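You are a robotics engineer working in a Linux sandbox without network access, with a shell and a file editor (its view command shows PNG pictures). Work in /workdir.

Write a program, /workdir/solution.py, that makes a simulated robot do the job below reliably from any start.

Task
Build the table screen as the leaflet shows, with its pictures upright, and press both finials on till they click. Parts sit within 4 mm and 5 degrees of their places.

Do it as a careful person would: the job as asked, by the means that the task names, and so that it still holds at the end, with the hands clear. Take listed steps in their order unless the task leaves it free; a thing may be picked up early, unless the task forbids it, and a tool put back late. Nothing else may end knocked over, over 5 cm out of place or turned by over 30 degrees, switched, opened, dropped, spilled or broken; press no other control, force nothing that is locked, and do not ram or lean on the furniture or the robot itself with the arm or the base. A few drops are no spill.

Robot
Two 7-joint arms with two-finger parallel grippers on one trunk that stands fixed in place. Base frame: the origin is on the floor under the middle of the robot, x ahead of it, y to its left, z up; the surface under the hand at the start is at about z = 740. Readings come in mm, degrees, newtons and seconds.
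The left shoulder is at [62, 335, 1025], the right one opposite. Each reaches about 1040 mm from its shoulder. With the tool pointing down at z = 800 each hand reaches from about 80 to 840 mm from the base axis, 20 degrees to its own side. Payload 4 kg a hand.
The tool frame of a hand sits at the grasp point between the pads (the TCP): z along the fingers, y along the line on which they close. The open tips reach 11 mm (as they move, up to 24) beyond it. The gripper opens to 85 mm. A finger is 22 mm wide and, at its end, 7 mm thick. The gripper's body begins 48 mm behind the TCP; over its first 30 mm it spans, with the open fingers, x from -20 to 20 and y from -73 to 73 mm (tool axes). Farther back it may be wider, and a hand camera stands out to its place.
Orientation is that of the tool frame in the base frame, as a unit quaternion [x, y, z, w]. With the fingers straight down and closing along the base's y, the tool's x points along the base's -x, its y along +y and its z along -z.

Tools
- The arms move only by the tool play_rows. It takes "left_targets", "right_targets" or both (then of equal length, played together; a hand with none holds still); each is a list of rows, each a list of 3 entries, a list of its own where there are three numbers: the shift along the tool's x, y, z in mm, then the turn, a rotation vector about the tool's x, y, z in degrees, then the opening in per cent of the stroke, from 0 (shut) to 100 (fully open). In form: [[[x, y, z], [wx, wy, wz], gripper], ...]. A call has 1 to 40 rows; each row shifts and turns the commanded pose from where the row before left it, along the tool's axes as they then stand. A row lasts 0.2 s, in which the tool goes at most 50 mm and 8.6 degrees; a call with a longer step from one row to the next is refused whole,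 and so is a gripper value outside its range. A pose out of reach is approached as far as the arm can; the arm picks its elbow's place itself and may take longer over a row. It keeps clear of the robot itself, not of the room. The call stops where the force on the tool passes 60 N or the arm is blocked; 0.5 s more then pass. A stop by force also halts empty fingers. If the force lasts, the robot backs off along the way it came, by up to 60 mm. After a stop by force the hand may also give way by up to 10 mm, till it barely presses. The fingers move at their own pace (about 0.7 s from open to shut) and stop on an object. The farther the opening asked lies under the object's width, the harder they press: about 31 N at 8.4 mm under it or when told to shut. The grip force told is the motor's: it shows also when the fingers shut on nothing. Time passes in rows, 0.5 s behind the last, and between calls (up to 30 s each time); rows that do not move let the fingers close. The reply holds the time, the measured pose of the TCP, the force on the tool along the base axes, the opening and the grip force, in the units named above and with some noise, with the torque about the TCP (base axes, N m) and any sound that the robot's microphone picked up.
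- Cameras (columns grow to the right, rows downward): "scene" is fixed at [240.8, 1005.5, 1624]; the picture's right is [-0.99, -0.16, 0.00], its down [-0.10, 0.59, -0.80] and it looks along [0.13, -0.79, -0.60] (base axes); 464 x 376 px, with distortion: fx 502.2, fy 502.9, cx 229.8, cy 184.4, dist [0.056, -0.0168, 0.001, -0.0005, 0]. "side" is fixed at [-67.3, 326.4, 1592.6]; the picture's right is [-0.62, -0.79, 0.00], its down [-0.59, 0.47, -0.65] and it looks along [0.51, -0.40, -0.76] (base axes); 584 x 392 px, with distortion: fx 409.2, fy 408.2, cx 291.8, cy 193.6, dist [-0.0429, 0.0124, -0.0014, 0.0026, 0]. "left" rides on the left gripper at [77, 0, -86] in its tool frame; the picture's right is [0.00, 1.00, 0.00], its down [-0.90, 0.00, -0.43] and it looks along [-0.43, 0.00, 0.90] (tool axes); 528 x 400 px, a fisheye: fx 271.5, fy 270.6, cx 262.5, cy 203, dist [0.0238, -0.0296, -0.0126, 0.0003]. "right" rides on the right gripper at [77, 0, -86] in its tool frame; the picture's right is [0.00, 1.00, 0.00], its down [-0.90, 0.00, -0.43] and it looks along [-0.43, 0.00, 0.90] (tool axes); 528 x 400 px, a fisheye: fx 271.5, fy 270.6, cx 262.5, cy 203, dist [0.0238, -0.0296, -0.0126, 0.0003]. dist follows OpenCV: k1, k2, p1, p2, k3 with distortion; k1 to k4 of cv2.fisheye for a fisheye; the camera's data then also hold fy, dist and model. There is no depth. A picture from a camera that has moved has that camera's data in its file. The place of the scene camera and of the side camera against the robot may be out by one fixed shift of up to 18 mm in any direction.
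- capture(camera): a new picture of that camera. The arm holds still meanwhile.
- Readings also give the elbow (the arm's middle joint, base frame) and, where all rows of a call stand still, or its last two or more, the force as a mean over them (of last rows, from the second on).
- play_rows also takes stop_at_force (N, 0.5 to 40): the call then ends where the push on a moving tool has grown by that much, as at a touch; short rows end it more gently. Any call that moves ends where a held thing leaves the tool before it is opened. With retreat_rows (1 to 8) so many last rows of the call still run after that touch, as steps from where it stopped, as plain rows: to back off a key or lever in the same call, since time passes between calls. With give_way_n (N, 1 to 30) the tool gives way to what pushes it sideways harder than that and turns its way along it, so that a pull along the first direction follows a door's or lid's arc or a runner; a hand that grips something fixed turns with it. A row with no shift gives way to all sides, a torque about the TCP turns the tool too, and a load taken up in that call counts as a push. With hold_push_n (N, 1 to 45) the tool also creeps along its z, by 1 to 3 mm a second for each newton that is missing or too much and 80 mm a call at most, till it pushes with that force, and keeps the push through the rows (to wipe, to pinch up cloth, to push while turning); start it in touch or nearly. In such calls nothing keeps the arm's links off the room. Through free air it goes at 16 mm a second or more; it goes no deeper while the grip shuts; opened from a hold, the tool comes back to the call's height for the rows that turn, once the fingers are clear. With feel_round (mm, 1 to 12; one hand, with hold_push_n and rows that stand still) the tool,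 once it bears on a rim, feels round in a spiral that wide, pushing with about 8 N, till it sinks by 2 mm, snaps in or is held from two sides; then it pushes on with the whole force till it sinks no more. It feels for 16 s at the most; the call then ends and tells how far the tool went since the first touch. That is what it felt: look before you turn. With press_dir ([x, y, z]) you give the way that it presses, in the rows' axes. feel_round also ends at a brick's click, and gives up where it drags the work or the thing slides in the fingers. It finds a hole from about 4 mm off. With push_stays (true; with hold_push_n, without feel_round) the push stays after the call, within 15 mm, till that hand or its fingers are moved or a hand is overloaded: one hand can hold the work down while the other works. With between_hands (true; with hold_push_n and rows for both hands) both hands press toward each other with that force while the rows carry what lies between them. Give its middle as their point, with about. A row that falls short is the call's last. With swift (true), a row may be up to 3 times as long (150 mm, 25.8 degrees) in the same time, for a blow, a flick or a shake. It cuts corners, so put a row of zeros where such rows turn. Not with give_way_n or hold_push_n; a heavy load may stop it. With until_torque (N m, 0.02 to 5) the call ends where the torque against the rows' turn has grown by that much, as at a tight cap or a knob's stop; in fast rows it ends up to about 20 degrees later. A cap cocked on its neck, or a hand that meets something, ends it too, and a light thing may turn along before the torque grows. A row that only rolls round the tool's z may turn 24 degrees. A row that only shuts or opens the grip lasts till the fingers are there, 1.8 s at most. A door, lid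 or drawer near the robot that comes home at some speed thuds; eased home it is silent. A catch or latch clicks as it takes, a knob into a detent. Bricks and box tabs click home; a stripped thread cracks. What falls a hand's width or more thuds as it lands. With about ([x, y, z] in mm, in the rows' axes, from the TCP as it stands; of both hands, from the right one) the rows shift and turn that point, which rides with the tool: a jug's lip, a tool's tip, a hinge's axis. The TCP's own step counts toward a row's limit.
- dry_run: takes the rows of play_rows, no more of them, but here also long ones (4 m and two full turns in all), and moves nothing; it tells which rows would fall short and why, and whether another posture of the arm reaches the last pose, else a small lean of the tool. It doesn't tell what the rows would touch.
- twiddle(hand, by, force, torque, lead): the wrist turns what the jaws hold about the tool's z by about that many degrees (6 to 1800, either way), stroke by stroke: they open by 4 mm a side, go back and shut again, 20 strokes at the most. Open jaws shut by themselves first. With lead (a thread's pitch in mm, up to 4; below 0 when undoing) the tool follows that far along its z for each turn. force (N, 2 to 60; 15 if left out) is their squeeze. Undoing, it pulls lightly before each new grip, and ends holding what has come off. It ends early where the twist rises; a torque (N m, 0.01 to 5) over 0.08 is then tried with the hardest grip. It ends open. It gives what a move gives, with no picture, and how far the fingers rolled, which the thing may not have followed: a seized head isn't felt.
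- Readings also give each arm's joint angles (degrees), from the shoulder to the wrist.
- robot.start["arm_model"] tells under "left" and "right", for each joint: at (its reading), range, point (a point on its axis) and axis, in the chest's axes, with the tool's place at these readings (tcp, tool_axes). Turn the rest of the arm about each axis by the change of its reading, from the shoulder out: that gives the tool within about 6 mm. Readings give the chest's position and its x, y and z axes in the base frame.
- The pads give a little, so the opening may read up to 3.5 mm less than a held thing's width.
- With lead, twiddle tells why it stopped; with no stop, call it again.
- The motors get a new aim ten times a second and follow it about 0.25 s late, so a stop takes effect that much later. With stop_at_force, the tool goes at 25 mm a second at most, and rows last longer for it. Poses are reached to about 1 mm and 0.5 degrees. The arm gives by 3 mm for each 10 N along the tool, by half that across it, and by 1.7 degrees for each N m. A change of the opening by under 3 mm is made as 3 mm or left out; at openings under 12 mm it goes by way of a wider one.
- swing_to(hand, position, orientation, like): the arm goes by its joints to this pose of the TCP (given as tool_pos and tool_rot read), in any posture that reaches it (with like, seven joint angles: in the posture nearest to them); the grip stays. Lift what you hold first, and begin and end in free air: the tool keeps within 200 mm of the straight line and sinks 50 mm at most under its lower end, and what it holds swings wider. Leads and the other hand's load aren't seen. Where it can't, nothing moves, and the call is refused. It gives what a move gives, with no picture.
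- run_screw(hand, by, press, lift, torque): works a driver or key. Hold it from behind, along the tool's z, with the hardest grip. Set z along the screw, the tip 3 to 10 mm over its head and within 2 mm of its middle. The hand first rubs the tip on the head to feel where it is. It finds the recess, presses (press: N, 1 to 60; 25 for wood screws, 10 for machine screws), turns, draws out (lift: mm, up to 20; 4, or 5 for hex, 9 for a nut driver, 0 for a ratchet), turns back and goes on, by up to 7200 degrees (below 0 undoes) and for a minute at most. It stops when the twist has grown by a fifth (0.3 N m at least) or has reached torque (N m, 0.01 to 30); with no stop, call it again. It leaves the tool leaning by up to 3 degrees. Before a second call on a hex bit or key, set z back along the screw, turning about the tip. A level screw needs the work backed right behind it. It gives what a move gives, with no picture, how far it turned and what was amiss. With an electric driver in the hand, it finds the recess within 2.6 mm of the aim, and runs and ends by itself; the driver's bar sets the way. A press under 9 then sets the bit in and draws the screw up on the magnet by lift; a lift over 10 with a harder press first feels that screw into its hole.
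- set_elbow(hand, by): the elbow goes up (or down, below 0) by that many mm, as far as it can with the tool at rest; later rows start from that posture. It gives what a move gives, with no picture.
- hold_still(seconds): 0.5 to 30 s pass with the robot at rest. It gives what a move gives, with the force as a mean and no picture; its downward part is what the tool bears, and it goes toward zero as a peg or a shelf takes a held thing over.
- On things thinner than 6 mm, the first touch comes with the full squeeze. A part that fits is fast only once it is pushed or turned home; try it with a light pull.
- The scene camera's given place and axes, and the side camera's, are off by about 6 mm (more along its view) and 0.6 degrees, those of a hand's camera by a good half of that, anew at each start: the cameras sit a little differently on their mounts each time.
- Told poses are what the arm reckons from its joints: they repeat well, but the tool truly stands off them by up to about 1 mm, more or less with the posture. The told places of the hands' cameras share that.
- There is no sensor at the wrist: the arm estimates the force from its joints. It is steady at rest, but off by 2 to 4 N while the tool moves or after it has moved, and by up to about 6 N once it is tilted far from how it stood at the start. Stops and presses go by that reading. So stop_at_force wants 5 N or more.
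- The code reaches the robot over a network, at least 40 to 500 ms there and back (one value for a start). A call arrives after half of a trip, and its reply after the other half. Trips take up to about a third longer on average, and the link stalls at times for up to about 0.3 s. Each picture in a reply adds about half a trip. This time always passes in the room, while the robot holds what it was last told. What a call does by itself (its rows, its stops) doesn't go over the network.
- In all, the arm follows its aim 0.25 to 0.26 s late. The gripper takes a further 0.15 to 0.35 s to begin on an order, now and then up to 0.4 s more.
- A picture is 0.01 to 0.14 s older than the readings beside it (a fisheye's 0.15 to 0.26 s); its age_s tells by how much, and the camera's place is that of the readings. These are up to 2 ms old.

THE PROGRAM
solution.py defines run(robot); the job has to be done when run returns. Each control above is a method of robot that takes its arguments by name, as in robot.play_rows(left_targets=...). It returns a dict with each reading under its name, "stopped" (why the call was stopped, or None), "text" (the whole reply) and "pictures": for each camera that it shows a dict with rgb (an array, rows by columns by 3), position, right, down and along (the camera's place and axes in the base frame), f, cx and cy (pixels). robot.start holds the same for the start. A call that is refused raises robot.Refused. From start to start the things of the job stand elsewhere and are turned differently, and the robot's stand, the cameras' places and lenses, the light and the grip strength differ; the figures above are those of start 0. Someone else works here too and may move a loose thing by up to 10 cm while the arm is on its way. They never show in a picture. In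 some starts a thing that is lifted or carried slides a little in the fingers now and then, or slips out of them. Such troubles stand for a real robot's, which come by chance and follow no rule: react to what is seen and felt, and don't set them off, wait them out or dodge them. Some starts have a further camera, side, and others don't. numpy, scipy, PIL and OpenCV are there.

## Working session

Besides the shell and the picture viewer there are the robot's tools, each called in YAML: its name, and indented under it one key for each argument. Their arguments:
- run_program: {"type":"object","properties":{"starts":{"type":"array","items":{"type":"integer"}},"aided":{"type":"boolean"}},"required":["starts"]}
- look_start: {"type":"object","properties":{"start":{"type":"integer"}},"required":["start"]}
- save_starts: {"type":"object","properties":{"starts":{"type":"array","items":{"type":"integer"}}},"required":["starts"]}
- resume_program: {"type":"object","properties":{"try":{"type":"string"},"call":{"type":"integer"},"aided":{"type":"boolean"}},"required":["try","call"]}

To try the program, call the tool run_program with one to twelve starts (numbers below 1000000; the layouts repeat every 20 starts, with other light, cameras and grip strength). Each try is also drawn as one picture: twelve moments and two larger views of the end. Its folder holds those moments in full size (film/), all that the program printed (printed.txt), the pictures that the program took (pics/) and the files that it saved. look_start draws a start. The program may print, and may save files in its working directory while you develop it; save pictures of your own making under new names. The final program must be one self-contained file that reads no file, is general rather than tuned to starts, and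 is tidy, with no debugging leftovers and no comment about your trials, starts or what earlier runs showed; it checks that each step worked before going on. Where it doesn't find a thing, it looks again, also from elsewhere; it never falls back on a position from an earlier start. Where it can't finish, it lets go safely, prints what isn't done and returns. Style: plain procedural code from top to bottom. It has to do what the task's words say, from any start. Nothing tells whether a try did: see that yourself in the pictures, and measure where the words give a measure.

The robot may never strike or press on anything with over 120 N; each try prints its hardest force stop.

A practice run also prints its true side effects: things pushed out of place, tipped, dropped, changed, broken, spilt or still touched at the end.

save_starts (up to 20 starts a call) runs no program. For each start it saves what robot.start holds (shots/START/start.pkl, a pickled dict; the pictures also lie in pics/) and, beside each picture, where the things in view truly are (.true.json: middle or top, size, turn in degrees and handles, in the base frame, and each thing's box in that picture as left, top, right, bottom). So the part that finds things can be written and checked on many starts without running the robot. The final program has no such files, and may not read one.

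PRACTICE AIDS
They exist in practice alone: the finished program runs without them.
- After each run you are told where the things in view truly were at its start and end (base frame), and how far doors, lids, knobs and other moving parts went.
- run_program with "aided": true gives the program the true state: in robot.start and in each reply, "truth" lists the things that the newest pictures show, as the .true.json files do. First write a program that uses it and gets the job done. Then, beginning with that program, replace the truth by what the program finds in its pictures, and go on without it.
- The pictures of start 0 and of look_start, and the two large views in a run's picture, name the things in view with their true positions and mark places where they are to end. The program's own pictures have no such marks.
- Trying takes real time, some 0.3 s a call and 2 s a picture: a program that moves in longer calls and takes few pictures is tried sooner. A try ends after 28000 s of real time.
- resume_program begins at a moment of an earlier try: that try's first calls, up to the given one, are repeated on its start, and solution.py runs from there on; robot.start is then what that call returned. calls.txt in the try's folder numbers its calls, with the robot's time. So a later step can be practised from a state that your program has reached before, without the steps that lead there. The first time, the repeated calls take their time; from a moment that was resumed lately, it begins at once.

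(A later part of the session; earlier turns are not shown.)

View /workdir/v/a.png

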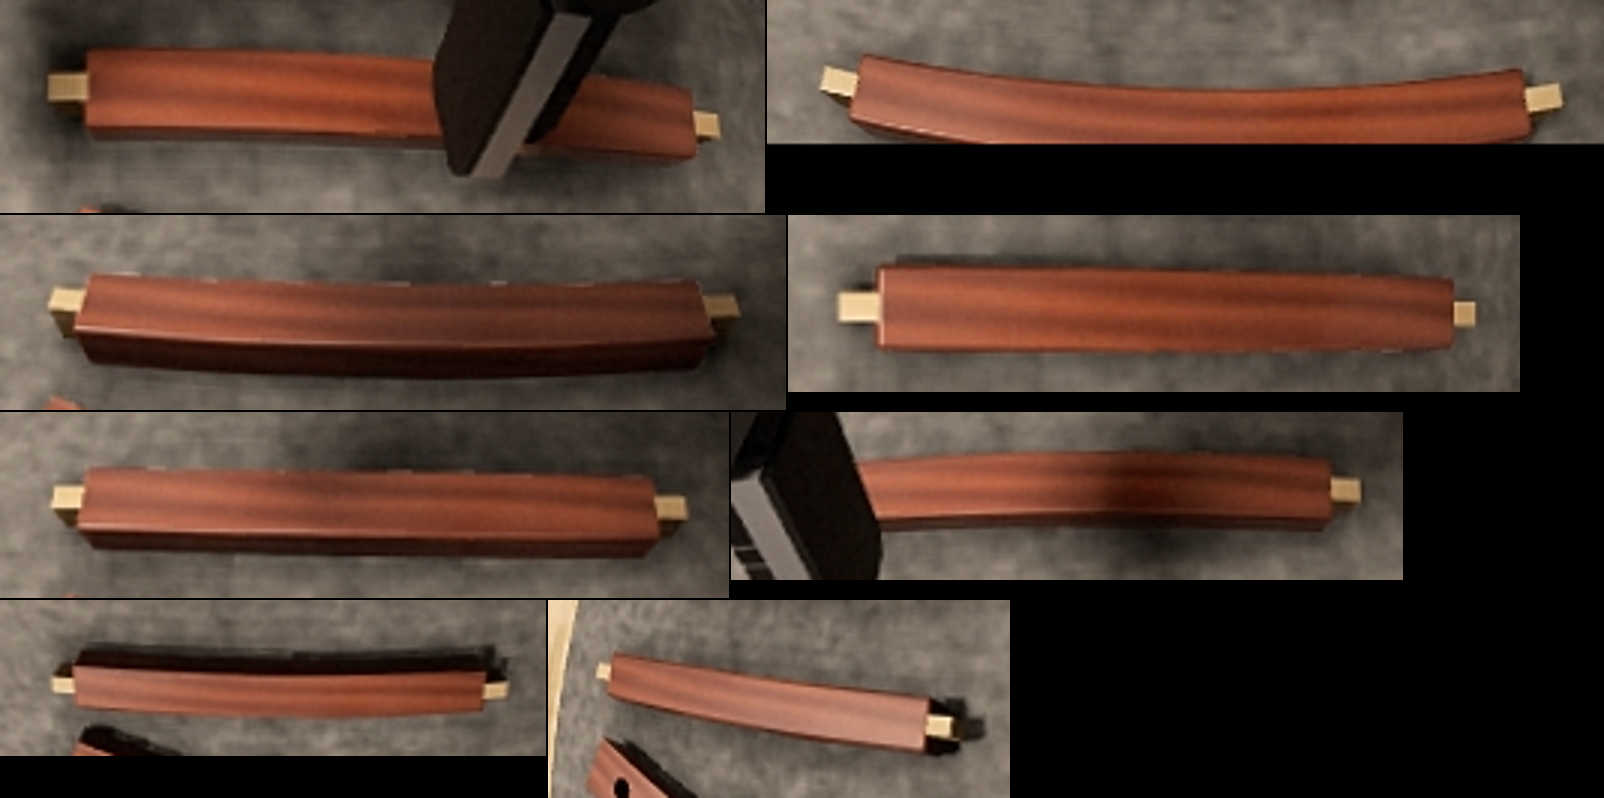

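```bash
cd /workdir; python3 - <<'E'
s=open('src/d_finding.py').read()
s=s.replace("freedoms = [([item], None, ON_TABLE) for item in marks]","freedoms = [([item], None, ON_TABLE + [0, 0, 1, 0, 0, 0]) for item in marks]")
s=s.replace("None, [0.5, 0.5, 0.5, 0, 0, 0])]","None, [0.2, 0.2, 0.2, 0, 0, 0])]")
s=s.replace('''    for tip, view in zip(tips, views):
        freedoms += [([tip], None, [0.2, 0.2, 0.2, 0, 0, 0])]
''','''    freedoms += [([tip], None, [0.2, 0.2, 0.2, 0, 0, 0]) for tip in tips]
''')
s=s.replace('''    for view in views:
        corrected(view)
    return shares''','''    for view in views:
        corrected(view)
    for item in marks:
        item["pose"][2, 3] = TABLE
    return shares''')
open('src/d_finding.py','w').write(s)
E
(python3 tools/t4.py 0 1 2 3 4 5 6 7 9 > /tmp/o1 & python3 tools/t4.py 10 11 12 13 14 15 16 18 19 > /tmp/o2; wait); cat /tmp/o1 /tmp/o2 > /tmp/o; grep -E "^start|rail|finial|NOT" /tmp/o | sed 's/\[array.*//'; python3 - <<'E'
import re,numpy as np,collections
D=collections.defaultdict(list)
for l in open('/tmp/o'):
    g=re.match(r'   ([a-z ]+?) (0\.\d+ )?\[(.*?)\] yaw (\S+)',l)
    if g: D[g[1]+('*' if g[2] else '')].append([float(g[2] or 0)]+[float(x) for x in g[3].split()]+[float(g[4])])
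np.set_printoptions(precision=2,suppress=True)
for k,v in D.items(): v=np.array(v); print(k,len(v),'minshare',v[:,0].min(),'mean',v[:,1:].mean(0),'std',v[:,1:].std(0),'max',abs(v[:,1:]).max(0))
E
```

```text
start 0 wall -590.0 
   top rail 5 0.61 [ 1.23  0.09 -0.83] yaw -0.1 tilt 1/0 12.5
   middle rail 2 0.79 [ 0.69 -0.31 -2.73] yaw -0.3 tilt 1/0 14.0
   finial 5 0.63 [0.79 2.04 1.07] yaw -174.3 tilt 69/90 17.3
   finial 5 0.56 [-1.38 -5.09  5.73] yaw -116.9 tilt 9/90 20.6
start 1 wall -590.0 
   top rail 5 0.63 [ 0.33 -0.26 -0.36] yaw 0.0 tilt 0/0 13.4
   middle rail 2 0.8 [ 0.97 -0.3  -1.13] yaw -0.5 tilt 3/0 14.9
   finial 5 0.73 [-0.41 -0.57  0.2 ] yaw 85.1 tilt 83/88 17.9
   finial 5 0.58 [ 2.2  -2.15  5.49] yaw -86.7 tilt 122/90 21.0
start 2 wall -646.0 
   top rail 5 0.65 [ 0.33 -0.09 -0.87] yaw -0.2 tilt 2/0 11.8
   middle rail 2 0.74 [ 1.43  0.02 -1.76] yaw -0.1 tilt 2/0 13.6
   finial 5 0.61 [ 0.43 -6.15  4.25] yaw -147.3 tilt 7/90 16.9
   finial 5 0.61 [ 1.87 -3.43  2.55] yaw -154.7 tilt 85/90 20.0
start 3 wall -646.0 
   top rail 5 0.67 [ 0.21  0.43 -1.06] yaw -0.1 tilt 8/8 10.4
   middle rail 2 0.72 [-0.97  0.29  0.55] yaw 0.7 tilt 96/0 12.6
   finial 5 0.63 [ 1.71 -2.75  2.37] yaw 6.1 tilt 95/90 15.7
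   finial 5 0.56 [-1.99 -0.52  6.18] yaw -140.7 tilt 104/90 19.1
start 4 wall -594.0 
   panel board NOT FOUND
   top rail 5 0.7 [-2.4  -0.17 -5.15] yaw -0.2 tilt 1/0 12.8
   middle rail 2 0.78 [ 0.2   0.35 -2.43] yaw -0.7 tilt 2/0 14.5
   finial 5 0.57 [0.12 1.02 0.57] yaw 2.4 tilt 81/90 18.1
   finial 5 0.67 [-1.1   0.38  0.25] yaw 5.3 tilt 104/125 21.4
start 5 wall -642.0 
   top rail 5 0.67 [-0.53  0.25  1.33] yaw 0.1 tilt 16/19 15.2
   middle rail 2 0.73 [-1.09  0.17 -2.04] yaw -0.2 tilt 6/0 17.1
   finial 5 0.74 [-2.11  1.48  1.41] yaw -85.6 tilt 85/89 20.2
   finial 5 0.59 [ 1.53 -1.7   4.89] yaw -165.7 tilt 104/90 23.6
start 6 wall -594.0 
   top rail 5 0.67 [-0.66  0.8  -0.5 ] yaw 0.0 tilt 1/0 12.5
   middle rail 2 0.83 [-0.39  0.29 -1.71] yaw -0.4 tilt 2/0 14.5
   finial 5 0.65 [-0.07 -2.72  3.68] yaw 156.9 tilt 84/90 17.8
   finial 5 0.62 [-1.17 -1.78  3.25] yaw 68.1 tilt 83/89 21.0
start 7 wall -654.0 
   top rail 5 0.64 [-0.45 -0.71 -1.04] yaw 0.2 tilt 1/0 12.4
   middle rail 2 0.81 [ 0.64  0.17 -3.44] yaw 0.0 tilt 1/0 14.2
   finial 5 0.76 [ 1.13 -1.64  0.72] yaw 0.2 tilt 84/90 17.4
   finial 5 0.67 [ 0.69 -0.05  1.23] yaw 2.1 tilt 85/90 20.4
start 9 wall -594.0 
   panel board NOT FOUND
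   top rail 5 0.68 [-0.8  -1.   -2.07] yaw -0.6 tilt 2/0 10.7
   middle rail 2 0.84 [ 0.91 -0.81 -2.34] yaw -0.2 tilt 84/0 12.5
   finial 5 0.83 [-1.   -0.39  2.2 ] yaw 91.1 tilt 90/88 15.8
   finial 5 0.83 [-1.13 -1.53  0.31] yaw 87.8 tilt 88/89 19.2
start 10 wall -646.0 
   top rail 5 0.7 [-0.7   0.48 -0.85] yaw -0.6 tilt 0/0 12.5
   middle rail 2 0.78 [-0.76  0.68 -1.02] yaw -0.5 tilt 1/0 14.6
   finial 5 0.57 [ 2.54 -1.17  2.49] yaw -173.5 tilt 55/90 17.9
   finial 5 0.57 [-1.41 -1.19  2.12] yaw 3.2 tilt 95/90 21.1
start 11 wall -594.0 
   top rail 5 0.74 [-0.31  0.4  -0.7 ] yaw 0.3 tilt 1/0 13.8
   middle rail 2 0.74 [ 0.97 -0.83 -2.86] yaw 0.1 tilt 1/0 15.7
   finial 5 0.63 [ 1.59  0.86 -0.26] yaw 1.4 tilt 88/90 19.0
   finial 5 0.82 [-1.18  1.27  2.14] yaw -95.3 tilt 93/88 22.4
start 12 wall -642.0 
   top rail 5 0.81 [ 0.32 -0.39 -0.13] yaw 0.1 tilt 91/90 12.9
   middle rail 2 0.67 [-0.67 -0.9   1.51] yaw 0.2 tilt 95/0 14.6
   finial 5 0.76 [-0.24 -0.3   1.35] yaw 3.6 tilt 94/90 17.6
   finial 5 0.68 [1.83 0.15 0.96] yaw -97.7 tilt 92/88 21.2
start 13 wall -594.0 
   top rail 5 0.64 [ 0.93  0.48 -2.12] yaw -0.0 tilt 9/10 11.6
   middle rail 2 0.71 [ 1.13 -0.25 -1.81] yaw -0.0 tilt 1/0 13.3
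   finial 5 0.72 [-1.82 -0.15  0.91] yaw -1.2 tilt 86/90 16.5
   finial 5 0.52 [ 1.16 -5.75  1.98] yaw -146.4 tilt 20/90 19.7
start 14 wall -594.0 
   top rail 5 0.67 [-0.15  0.98  0.21] yaw 0.3 tilt 13/16 13.5
   middle rail 2 0.72 [ 0.05  1.02 -0.05] yaw -0.7 tilt 88/0 15.2
   finial 5 0.58 [0.42 0.15 1.23] yaw 175.3 tilt 62/90 18.6
   finial 5 0.6 [-1.31  4.35  0.64] yaw -107.4 tilt 94/89 22.2
start 15 wall -590.0 
   top rail 5 0.71 [-0.88  0.95 -0.37] yaw -0.1 tilt 1/0 12.6
   middle rail 2 0.79 [-1.5   0.49 -2.67] yaw 0.3 tilt 5/0 14.3
   finial 5 0.56 [-3.12 -3.73  2.01] yaw 164.0 tilt 19/90 17.5
   finial 5 0.7 [ 0.18 -0.13  0.03] yaw 90.1 tilt 85/88 20.8
start 16 wall -650.0 
   top rail 5 0.78 [ 0.49  1.22 -0.73] yaw 0.3 tilt 1/0 11.4
   middle rail 2 0.82 [0.49 0.87 0.67] yaw 0.1 tilt 3/0 13.1
   finial 5 0.66 [-4.97 -0.17  2.14] yaw 178.3 tilt 104/90 16.3
   finial 5 0.69 [0.71 0.49 0.44] yaw -2.5 tilt 91/90 19.4
start 18 wall -590.0 
   top rail 5 0.57 [0.17 1.12 0.25] yaw -0.3 tilt 1/0 12.2
   middle rail 2 0.68 [ 0.02  1.96 -0.37] yaw 0.3 tilt 90/0 14.0
   finial 5 0.62 [ 1.67 -0.74  0.49] yaw -8.0 tilt 102/90 17.4
   finial 5 0.86 [0.96 1.34 0.48] yaw 90.9 tilt 85/88 20.7
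start 19 wall -694.0 
   top rail 5 0.61 [-0.71 -0.27 -2.06] yaw -0.0 tilt 1/0 12.2
   middle rail 2 0.74 [ 0.14 -0.48 -0.27] yaw 0.4 tilt 4/18 13.9
   finial 5 0.58 [-0.09 -0.26  2.21] yaw 3.8 tilt 77/90 17.1
   finial 5 0.83 [-0.68  0.01  1.17] yaw -89.7 tilt 90/90 20.1
leaflet* 18 minshare 0.54 mean [-33.98 -19.15  -0.5    9.07] std [155.83  77.43   0.    37.87] max [676.48 338.4    0.5  165.2 ]
post board* 18 minshare 0.81 mean [ 0.22 -0.21  0.   -0.1 ] std [0.6  0.78 0.   0.17] max [1.37 1.47 0.   0.4 ]
panel board* 16 minshare 0.63 mean [ 0.04  0.02  0.5  -0.16] std [0.44 0.51 0.   0.29] max [0.75 1.56 0.5  0.5 ]
base 18 minshare 0.0 mean [-0.27  0.07  0.52 -0.01] std [0.55 0.69 0.   0.25] max [1.39 1.24 0.52 0.4 ]
leaflet 18 minshare 0.0 mean [-33.98 -19.15  -0.5    9.07] std [155.83  77.43   0.    37.87] max [676.48 338.4    0.5  165.2 ]
post board 18 minshare 0.0 mean [-0.2  -0.59  0.   -0.12] std [0.73 0.75 0.   0.17] max [1.42 1.87 0.   0.4 ]
panel board 16 minshare 0.0 mean [ 0.09  0.55  0.5  -0.06] std [0.61 0.58 0.   0.31] max [1.14 2.03 0.5  0.5 ]
brace* 72 minshare 0.79 mean [-0.1   0.03  0.52  0.18] std [0.65 0.82 0.52 0.71] max [1.54 1.71 1.56 2.  ]
post* 36 minshare 0.82 mean [-0.2  -0.15  0.66 -0.38] std [0.64 0.76 0.58 0.96] max [1.77 1.48 1.57 3.5 ]
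narrow panel* 16 minshare 0.68 mean [-0.15 -0.05  1.3  -0.09] std [1.17 0.53 0.73 0.3 ] max [4.26 1.18 2.65 0.6 ]
plum panel* 16 minshare 0.59 mean [-0.03 -0.19  1.37 -0.11] std [0.67 0.68 0.32 0.3 ] max [1.28 1.52 2.03 0.5 ]
```

```bash
cd /workdir; grep -E "^start|leaflet 0" /tmp/o | paste - - | sed 's/\[array.*)\]//' | cut -c1-110; cat > /tmp/t.py <<'E'
import sys; sys.path.insert(0,'/workdir/tools')
from t4 import *
ims=[]
for s in (4,9):
    L,F,V=load_run(m,rundir(s)); S,C=pickle.load(open(f'v/scene{s}.pkl','rb'))
    for h in HANDS: arms[h]['lens'],arms[h]['fingers'],arms[h]['table looks']=C[h]
    scene[:]=[thing(*x) for x in S[:5]]; print([i['kind'] for i in scene])
    truth=L[0][2]['truth']+[t for v in V for t in v['truth']]
    views=[corrected(v) for v in V[:4]+V[7:11]]
    for g in search('panel board',views,WHOLE_TABLE,5): print(err(thing('panel board',g),truth))
    for v in views[1:4:2]: ims+=[draw(m,v,scene[2:],scene,1),Image.fromarray((likeness(v,FELT)*255).astype(np.uint8)).convert('RGB').rotate(180)]
pack(ims,width=2200)
E
python3 /tmp/t.py
```

```text
start 0 wall -590.0 	   leaflet 0.69 [ 3.61  0.99 -0.5 ] yaw -0.3 tilt 0/0 3.6
start 1 wall -590.0 	   leaflet 0.85 [ 3.79 -1.37 -0.5 ] yaw -0.4 tilt 0/0 4.2
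start 2 wall -646.0 	   leaflet 0.76 [ 2.99 -1.98 -0.5 ] yaw 0.4 tilt 0/0 2.6
start 3 wall -646.0 	   leaflet 0.75 [ 5.36 -1.24 -0.5 ] yaw 0.2 tilt 0/0 2.2
start 4 wall -594.0 	   leaflet 0.78 [ 2.29 -0.9  -0.5 ] yaw -0.5 tilt 0/0 4.7
start 5 wall -642.0 	   leaflet 0.58 [ 1.97  1.1  -0.5 ] yaw 0.2 tilt 0/0 4.0
start 6 wall -594.0 	   leaflet 0.84 [ 2.88 -0.34 -0.5 ] yaw -0.6 tilt 0/0 3.2
start 7 wall -654.0 	   leaflet 0.73 [ 4.76  0.88 -0.5 ] yaw -0.4 tilt 0/0 3.6
start 9 wall -594.0 	   leaflet 0.82 [ 2.97 -1.33 -0.5 ] yaw -0.4 tilt 0/0 3.5
start 10 wall -646.0 	   leaflet 0.79 [ 2.92  0.47 -0.5 ] yaw 0.5 tilt 0/0 3.7
start 11 wall -594.0 	   leaflet 0.85 [ 3.37 -0.84 -0.5 ] yaw 0.3 tilt 0/0 5.1
start 12 wall -642.0 	   leaflet 0.88 [ 5.7  -1.78 -0.5 ] yaw 0.5 tilt 0/0 4.4
start 13 wall -594.0 	   leaflet 0.81 [ 4.21 -0.82 -0.5 ] yaw -0.2 tilt 0/0 4.1
start 14 wall -594.0 	   leaflet 0.81 [ 4.81 -0.09 -0.5 ] yaw -0.3 tilt 0/0 3.7
start 15 wall -590.0 	   leaflet 0.86 [ 2.67  0.93 -0.5 ] yaw -0.6 tilt 0/0 2.3
start 16 wall -650.0 	   leaflet 0.54 [-676.48 -338.4    -0.5 ] yaw 165.2 tilt 0/0 2.7
start 18 wall -590.0 	   leaflet 0.8 [ 6.16  0.01 -0.5 ] yaw -0.1 tilt 0/0 3.3
start 19 wall -694.0 	   leaflet 0.65 [ 4.32 -0.03 -0.5 ] yaw -0.2 tilt 0/0 3.0
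['table', 'wall', 'base', 'leaflet', 'post board']
[-181.65  196.38    0.5 ] yaw 88.0 tilt 0/0
[-181.65  190.31    0.5 ] yaw 178.0 tilt 0/0
[-175.58  196.38    0.5 ] yaw -2.0 tilt 0/0
[-175.58  190.31    0.5 ] yaw -92.0 tilt 0/0
[-163.43  208.53    0.5 ] yaw 58.0 tilt 0/0
['table', 'wall', 'base', 'leaflet', 'post board']
[-183.65  209.31    0.5 ] yaw -164.0 tilt 0/0
[-183.65  215.38    0.5 ] yaw 106.0 tilt 0/0
[-177.58  215.38    0.5 ] yaw 16.0 tilt 0/0
[-183.65  209.31    0.5 ] yaw -74.0 tilt 0/0
[-207.95   81.74    0.5 ] yaw -179.0 tilt 0/0
```

View /workdir/v/a.png

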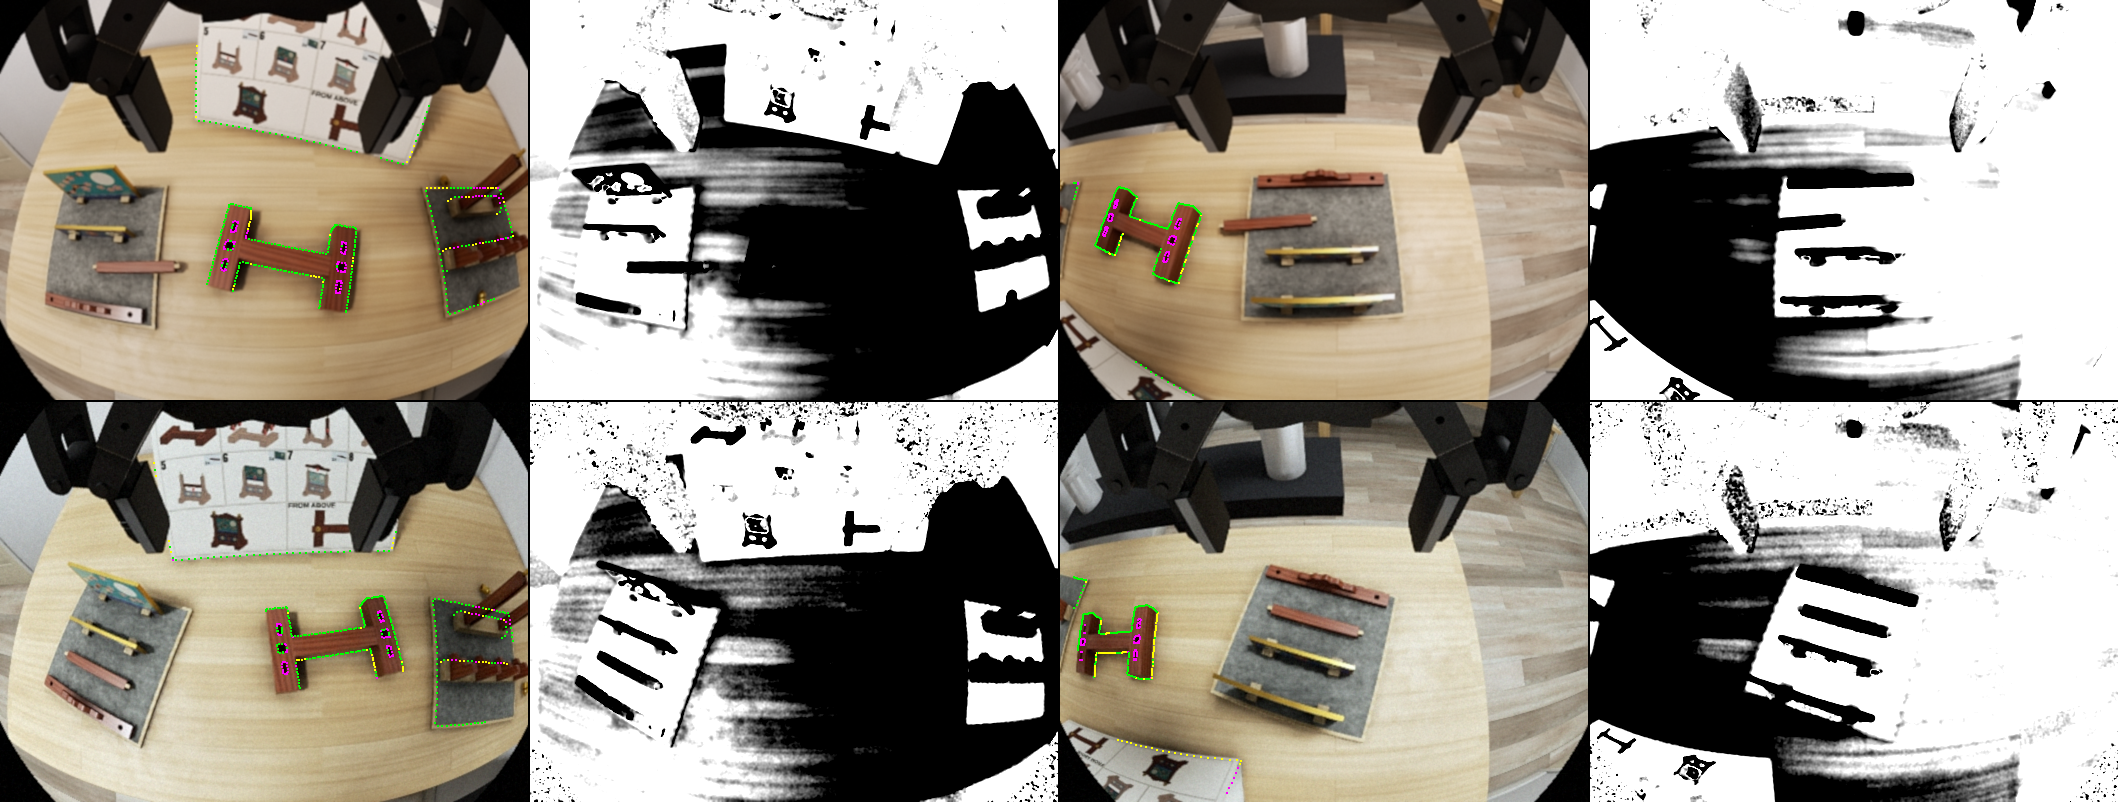

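```bash
cd /workdir; python3 - <<'E'
s=open('src/d_finding.py').read()
a=s.index('def likeness'); b=s.index('def unhidden')
s=s[:a]+'''def likeness(view, stuff):
    """For each pixel, from 0 to 1, how much it looks like this stuff."""
    _, red, yellow = (view["looks"] - arms[view["hand"]]["table looks"]).transpose(2, 0, 1)
    bright = view["looks"][..., 0] - np.percentile(view["looks"][:235, :, 0], 60)
    grey = np.minimum(-0.8 * yellow - 0.2, 2.5 - 1.5 * abs(red))
    level = {WOOD: red - 0.9, BRASS: (yellow - 0.7 * red - 1.7) / 1.5, FELT: np.minimum(grey, -1.2 * bright - 0.3),
             PAPER: np.minimum(grey, bright + 2), ENAMEL: np.maximum(-red - 0.9, -yellow - 3.5)}[stuff]
    return np.clip(level, 0, 1).astype(np.float32)


def find_wall(view):
    """The wall begins where the table's colour ends on the right."""
    ys = np.arange(-900, -380, 4)
    pixels = project(view, grid(np.arange(400, 600, 10), ys, TABLE))
    seen = in_picture(view, pixels).all(1)
    ys, yellow = ys[seen], np.median(sample(view["looks"], pixels)[seen, :, 2], axis=1)
    rise = yellow[6:] - yellow[:-6]
    return thing("wall", shift(0, ys[rise.argmax() + 3 if rise.max() > 0.6 else 0], TABLE))


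'''+s[b:]
s=s.replace('''    xs, ys = (np.arange(*limits, cell) for limits in area)
''','''    xs, ys = (np.arange(*limits, cell) for limits in (BACK_OF_TABLE if kind == "leaflet" else area))
''')
s=s.replace('''WHOLE_TABLE = (190, 1000), (-720, 720)
''','''WHOLE_TABLE = (190, 900), (-720, 720)
BACK_OF_TABLE = (480, 1100), (-600, 600)
''')
s=s.replace('''            item["share"] = (shares[0] + np.mean(shares[1:] or shares)) / 2
''','''            item["share"] = (shares[0] + np.mean(shares[1:] or shares)) / 2
            if kind == "middle rail" and abs(item["pose"][2, 2]) < 0.7:
                item["share"] -= 0.08
''')
open('src/d_finding.py','w').write(s)
E
cat > tools/sum4.py <<'E'
import re,numpy as np,collections
D=collections.defaultdict(list)
for l in open('/tmp/o'):
    g=re.match(r'   ([a-z ]+?) (?:\d )?(0\.\d+ )?\[(.*?)\] yaw (\S+)',l)
    if g: D[g[1]+('*' if g[2] else '')].append([float(g[2] or 0)]+[float(x) for x in g[3].split()]+[float(g[4])])
np.set_printoptions(precision=2,suppress=True)
for k,v in D.items(): v=np.array(v); print(k,len(v),'minshare',v[:,0].min(),'mean',v[:,1:].mean(0),'std',v[:,1:].std(0),'max',abs(v[:,1:]).max(0))
E
(python3 tools/t4.py 0 1 2 3 4 5 6 7 8 9 > /tmp/o1 & python3 tools/t4.py 10 11 12 13 14 15 16 17 18 19 > /tmp/o2; wait); cat /tmp/o1 /tmp/o2 > /tmp/o; grep -E "^start|NOT" /tmp/o | sed 's/\[array.*//' | tr '\n' ' '; grep "middle rail" /tmp/o | awk '{print $(NF-1)}' | tr '\n' ' '; python3 tools/sum4.py
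```

```text
start 0 wall -588.0  start 1 wall -588.0  start 2 wall -648.0  start 3 wall -644.0  start 4 wall -596.0  start 5 wall -644.0  start 6 wall -596.0  start 7 wall -652.0  start 8 wall -496.0  start 9 wall -600.0  start 10 wall -644.0  start 11 wall -592.0  start 12 wall -644.0  start 13 wall -596.0  start 14 wall -596.0  start 15 wall -592.0  start 16 wall -652.0  start 17 wall -548.0  start 18 wall -592.0  start 19 wall -692.0  1/0 3/0 4/0 96/0 2/0 7/0 2/0 1/0 4/0 1/0 1/0 95/0 1/0 89/0 5/0 3/0 1/0 4/18 leaflet* 18 minshare 0.58 mean [ 4.03 -0.21 -0.5  -0.12] std [1.41 1.25 0.   0.35] max [7.42 3.01 0.5  0.6 ]
post board* 18 minshare 0.81 mean [ 0.22 -0.21  0.   -0.1 ] std [0.6  0.78 0.   0.17] max [1.37 1.47 0.   0.4 ]
panel board* 18 minshare 0.63 mean [ 0.02 -0.    0.5  -0.18] std [0.42 0.5  0.   0.29] max [0.75 1.56 0.5  0.5 ]
base 18 minshare 0.0 mean [-0.27  0.06  0.52 -0.01] std [0.55 0.7  0.   0.25] max [1.39 1.25 0.52 0.4 ]
leaflet 18 minshare 0.0 mean [ 4.03 -0.21 -0.5  -0.12] std [1.41 1.25 0.   0.35] max [7.42 3.01 0.5  0.6 ]
post board 18 minshare 0.0 mean [-0.2  -0.6   0.   -0.12] std [0.73 0.76 0.   0.17] max [1.42 2.   0.   0.4 ]
panel board 18 minshare 0.0 mean [ 0.04  0.55  0.5  -0.09] std [0.59 0.55 0.   0.31] max [1.14 2.03 0.5  0.5 ]
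brace* 72 minshare 0.78 mean [-0.1   0.03  0.51  0.19] std [0.65 0.81 0.52 0.71] max [1.54 1.71 1.51 2.  ]
post* 36 minshare 0.83 mean [-0.2  -0.15  0.66 -0.39] std [0.64 0.76 0.58 0.96] max [1.77 1.48 1.58 3.4 ]
narrow panel* 18 minshare 0.68 mean [-0.22 -0.07  1.16 -0.12] std [1.13 0.5  0.81 0.29] max [4.28 1.18 2.65 0.6 ]
plum panel* 18 minshare 0.59 mean [-0.   -0.25  1.33 -0.14] std [0.67 0.69 0.42 0.29] max [1.28 1.52 2.03 0.5 ]
top rail* 18 minshare 0.57 mean [-0.12  0.28 -0.81 -0.03] std [0.63 0.58 0.95 0.22] max [1.23 1.22 2.59 0.6 ]
middle rail* 18 minshare 0.59 mean [ 0.12  0.09 -1.44 -0.12] std [0.86 0.62 1.46 0.39] max [1.7  1.43 4.03 0.8 ]
finial* 36 minshare 0.52 mean [ -0.05  -0.99   1.78 -10.76] std [  1.57   2.25   1.61 107.82] max [  4.97   6.07   5.73 178.3 ]
```

```bash
cd /workdir; cat >> tools/t4.py <<'E'
def setup(s,n=None):
    L,F,V=load_run(m,rundir(s)); S,C=pickle.load(open(f'/workdir/v/scene{s}.pkl','rb'))
    for h in HANDS: arms[h]['lens'],arms[h]['fingers'],arms[h]['table looks']=C[h]
    scene[:]=[thing(*x) for x in S[:n]]
    truth=L[0][2]['truth']+[t for v in V for t in v['truth']]
    return [corrected(v) for v in V[:4]+V[7:11]],truth
E
cat > /tmp/t.py <<'E'
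import sys; sys.path.insert(0,'/workdir/tools')
from t4 import *
ims=[]
for s in (3,12,7):
    views,truth=setup(s); it=[i for i in scene if i['kind']=='middle rail'][0]; t=[t for t in truth if t['name']=='middle rail'][0]
    it['pose']=shift(*t['centre'])@turn(z=t['yaw'])@shift(z=-7); near=nearest_views(views,middle_of(it),4)
    print(fit(near,[it],scene,[([it],None,ON_TABLE)]),err(it,truth))
    ims+=[draw(m,v,[it],scene,4,True,8,1.5) for v in near]
pack(ims,width=1900)
E
python3 /tmp/t.py
```

```text
[np.float64(0.5764768591799877)] [-0.25  0.15 -0.  ] yaw 0.6 tilt 0/0
[np.float64(0.5880516380269504)] [ 0.16 -1.38 -0.  ] yaw 0.4 tilt 0/0
[np.float64(0.6169927858933214)] [ 1.54 -0.33 -0.  ] yaw 0.1 tilt 0/0
```

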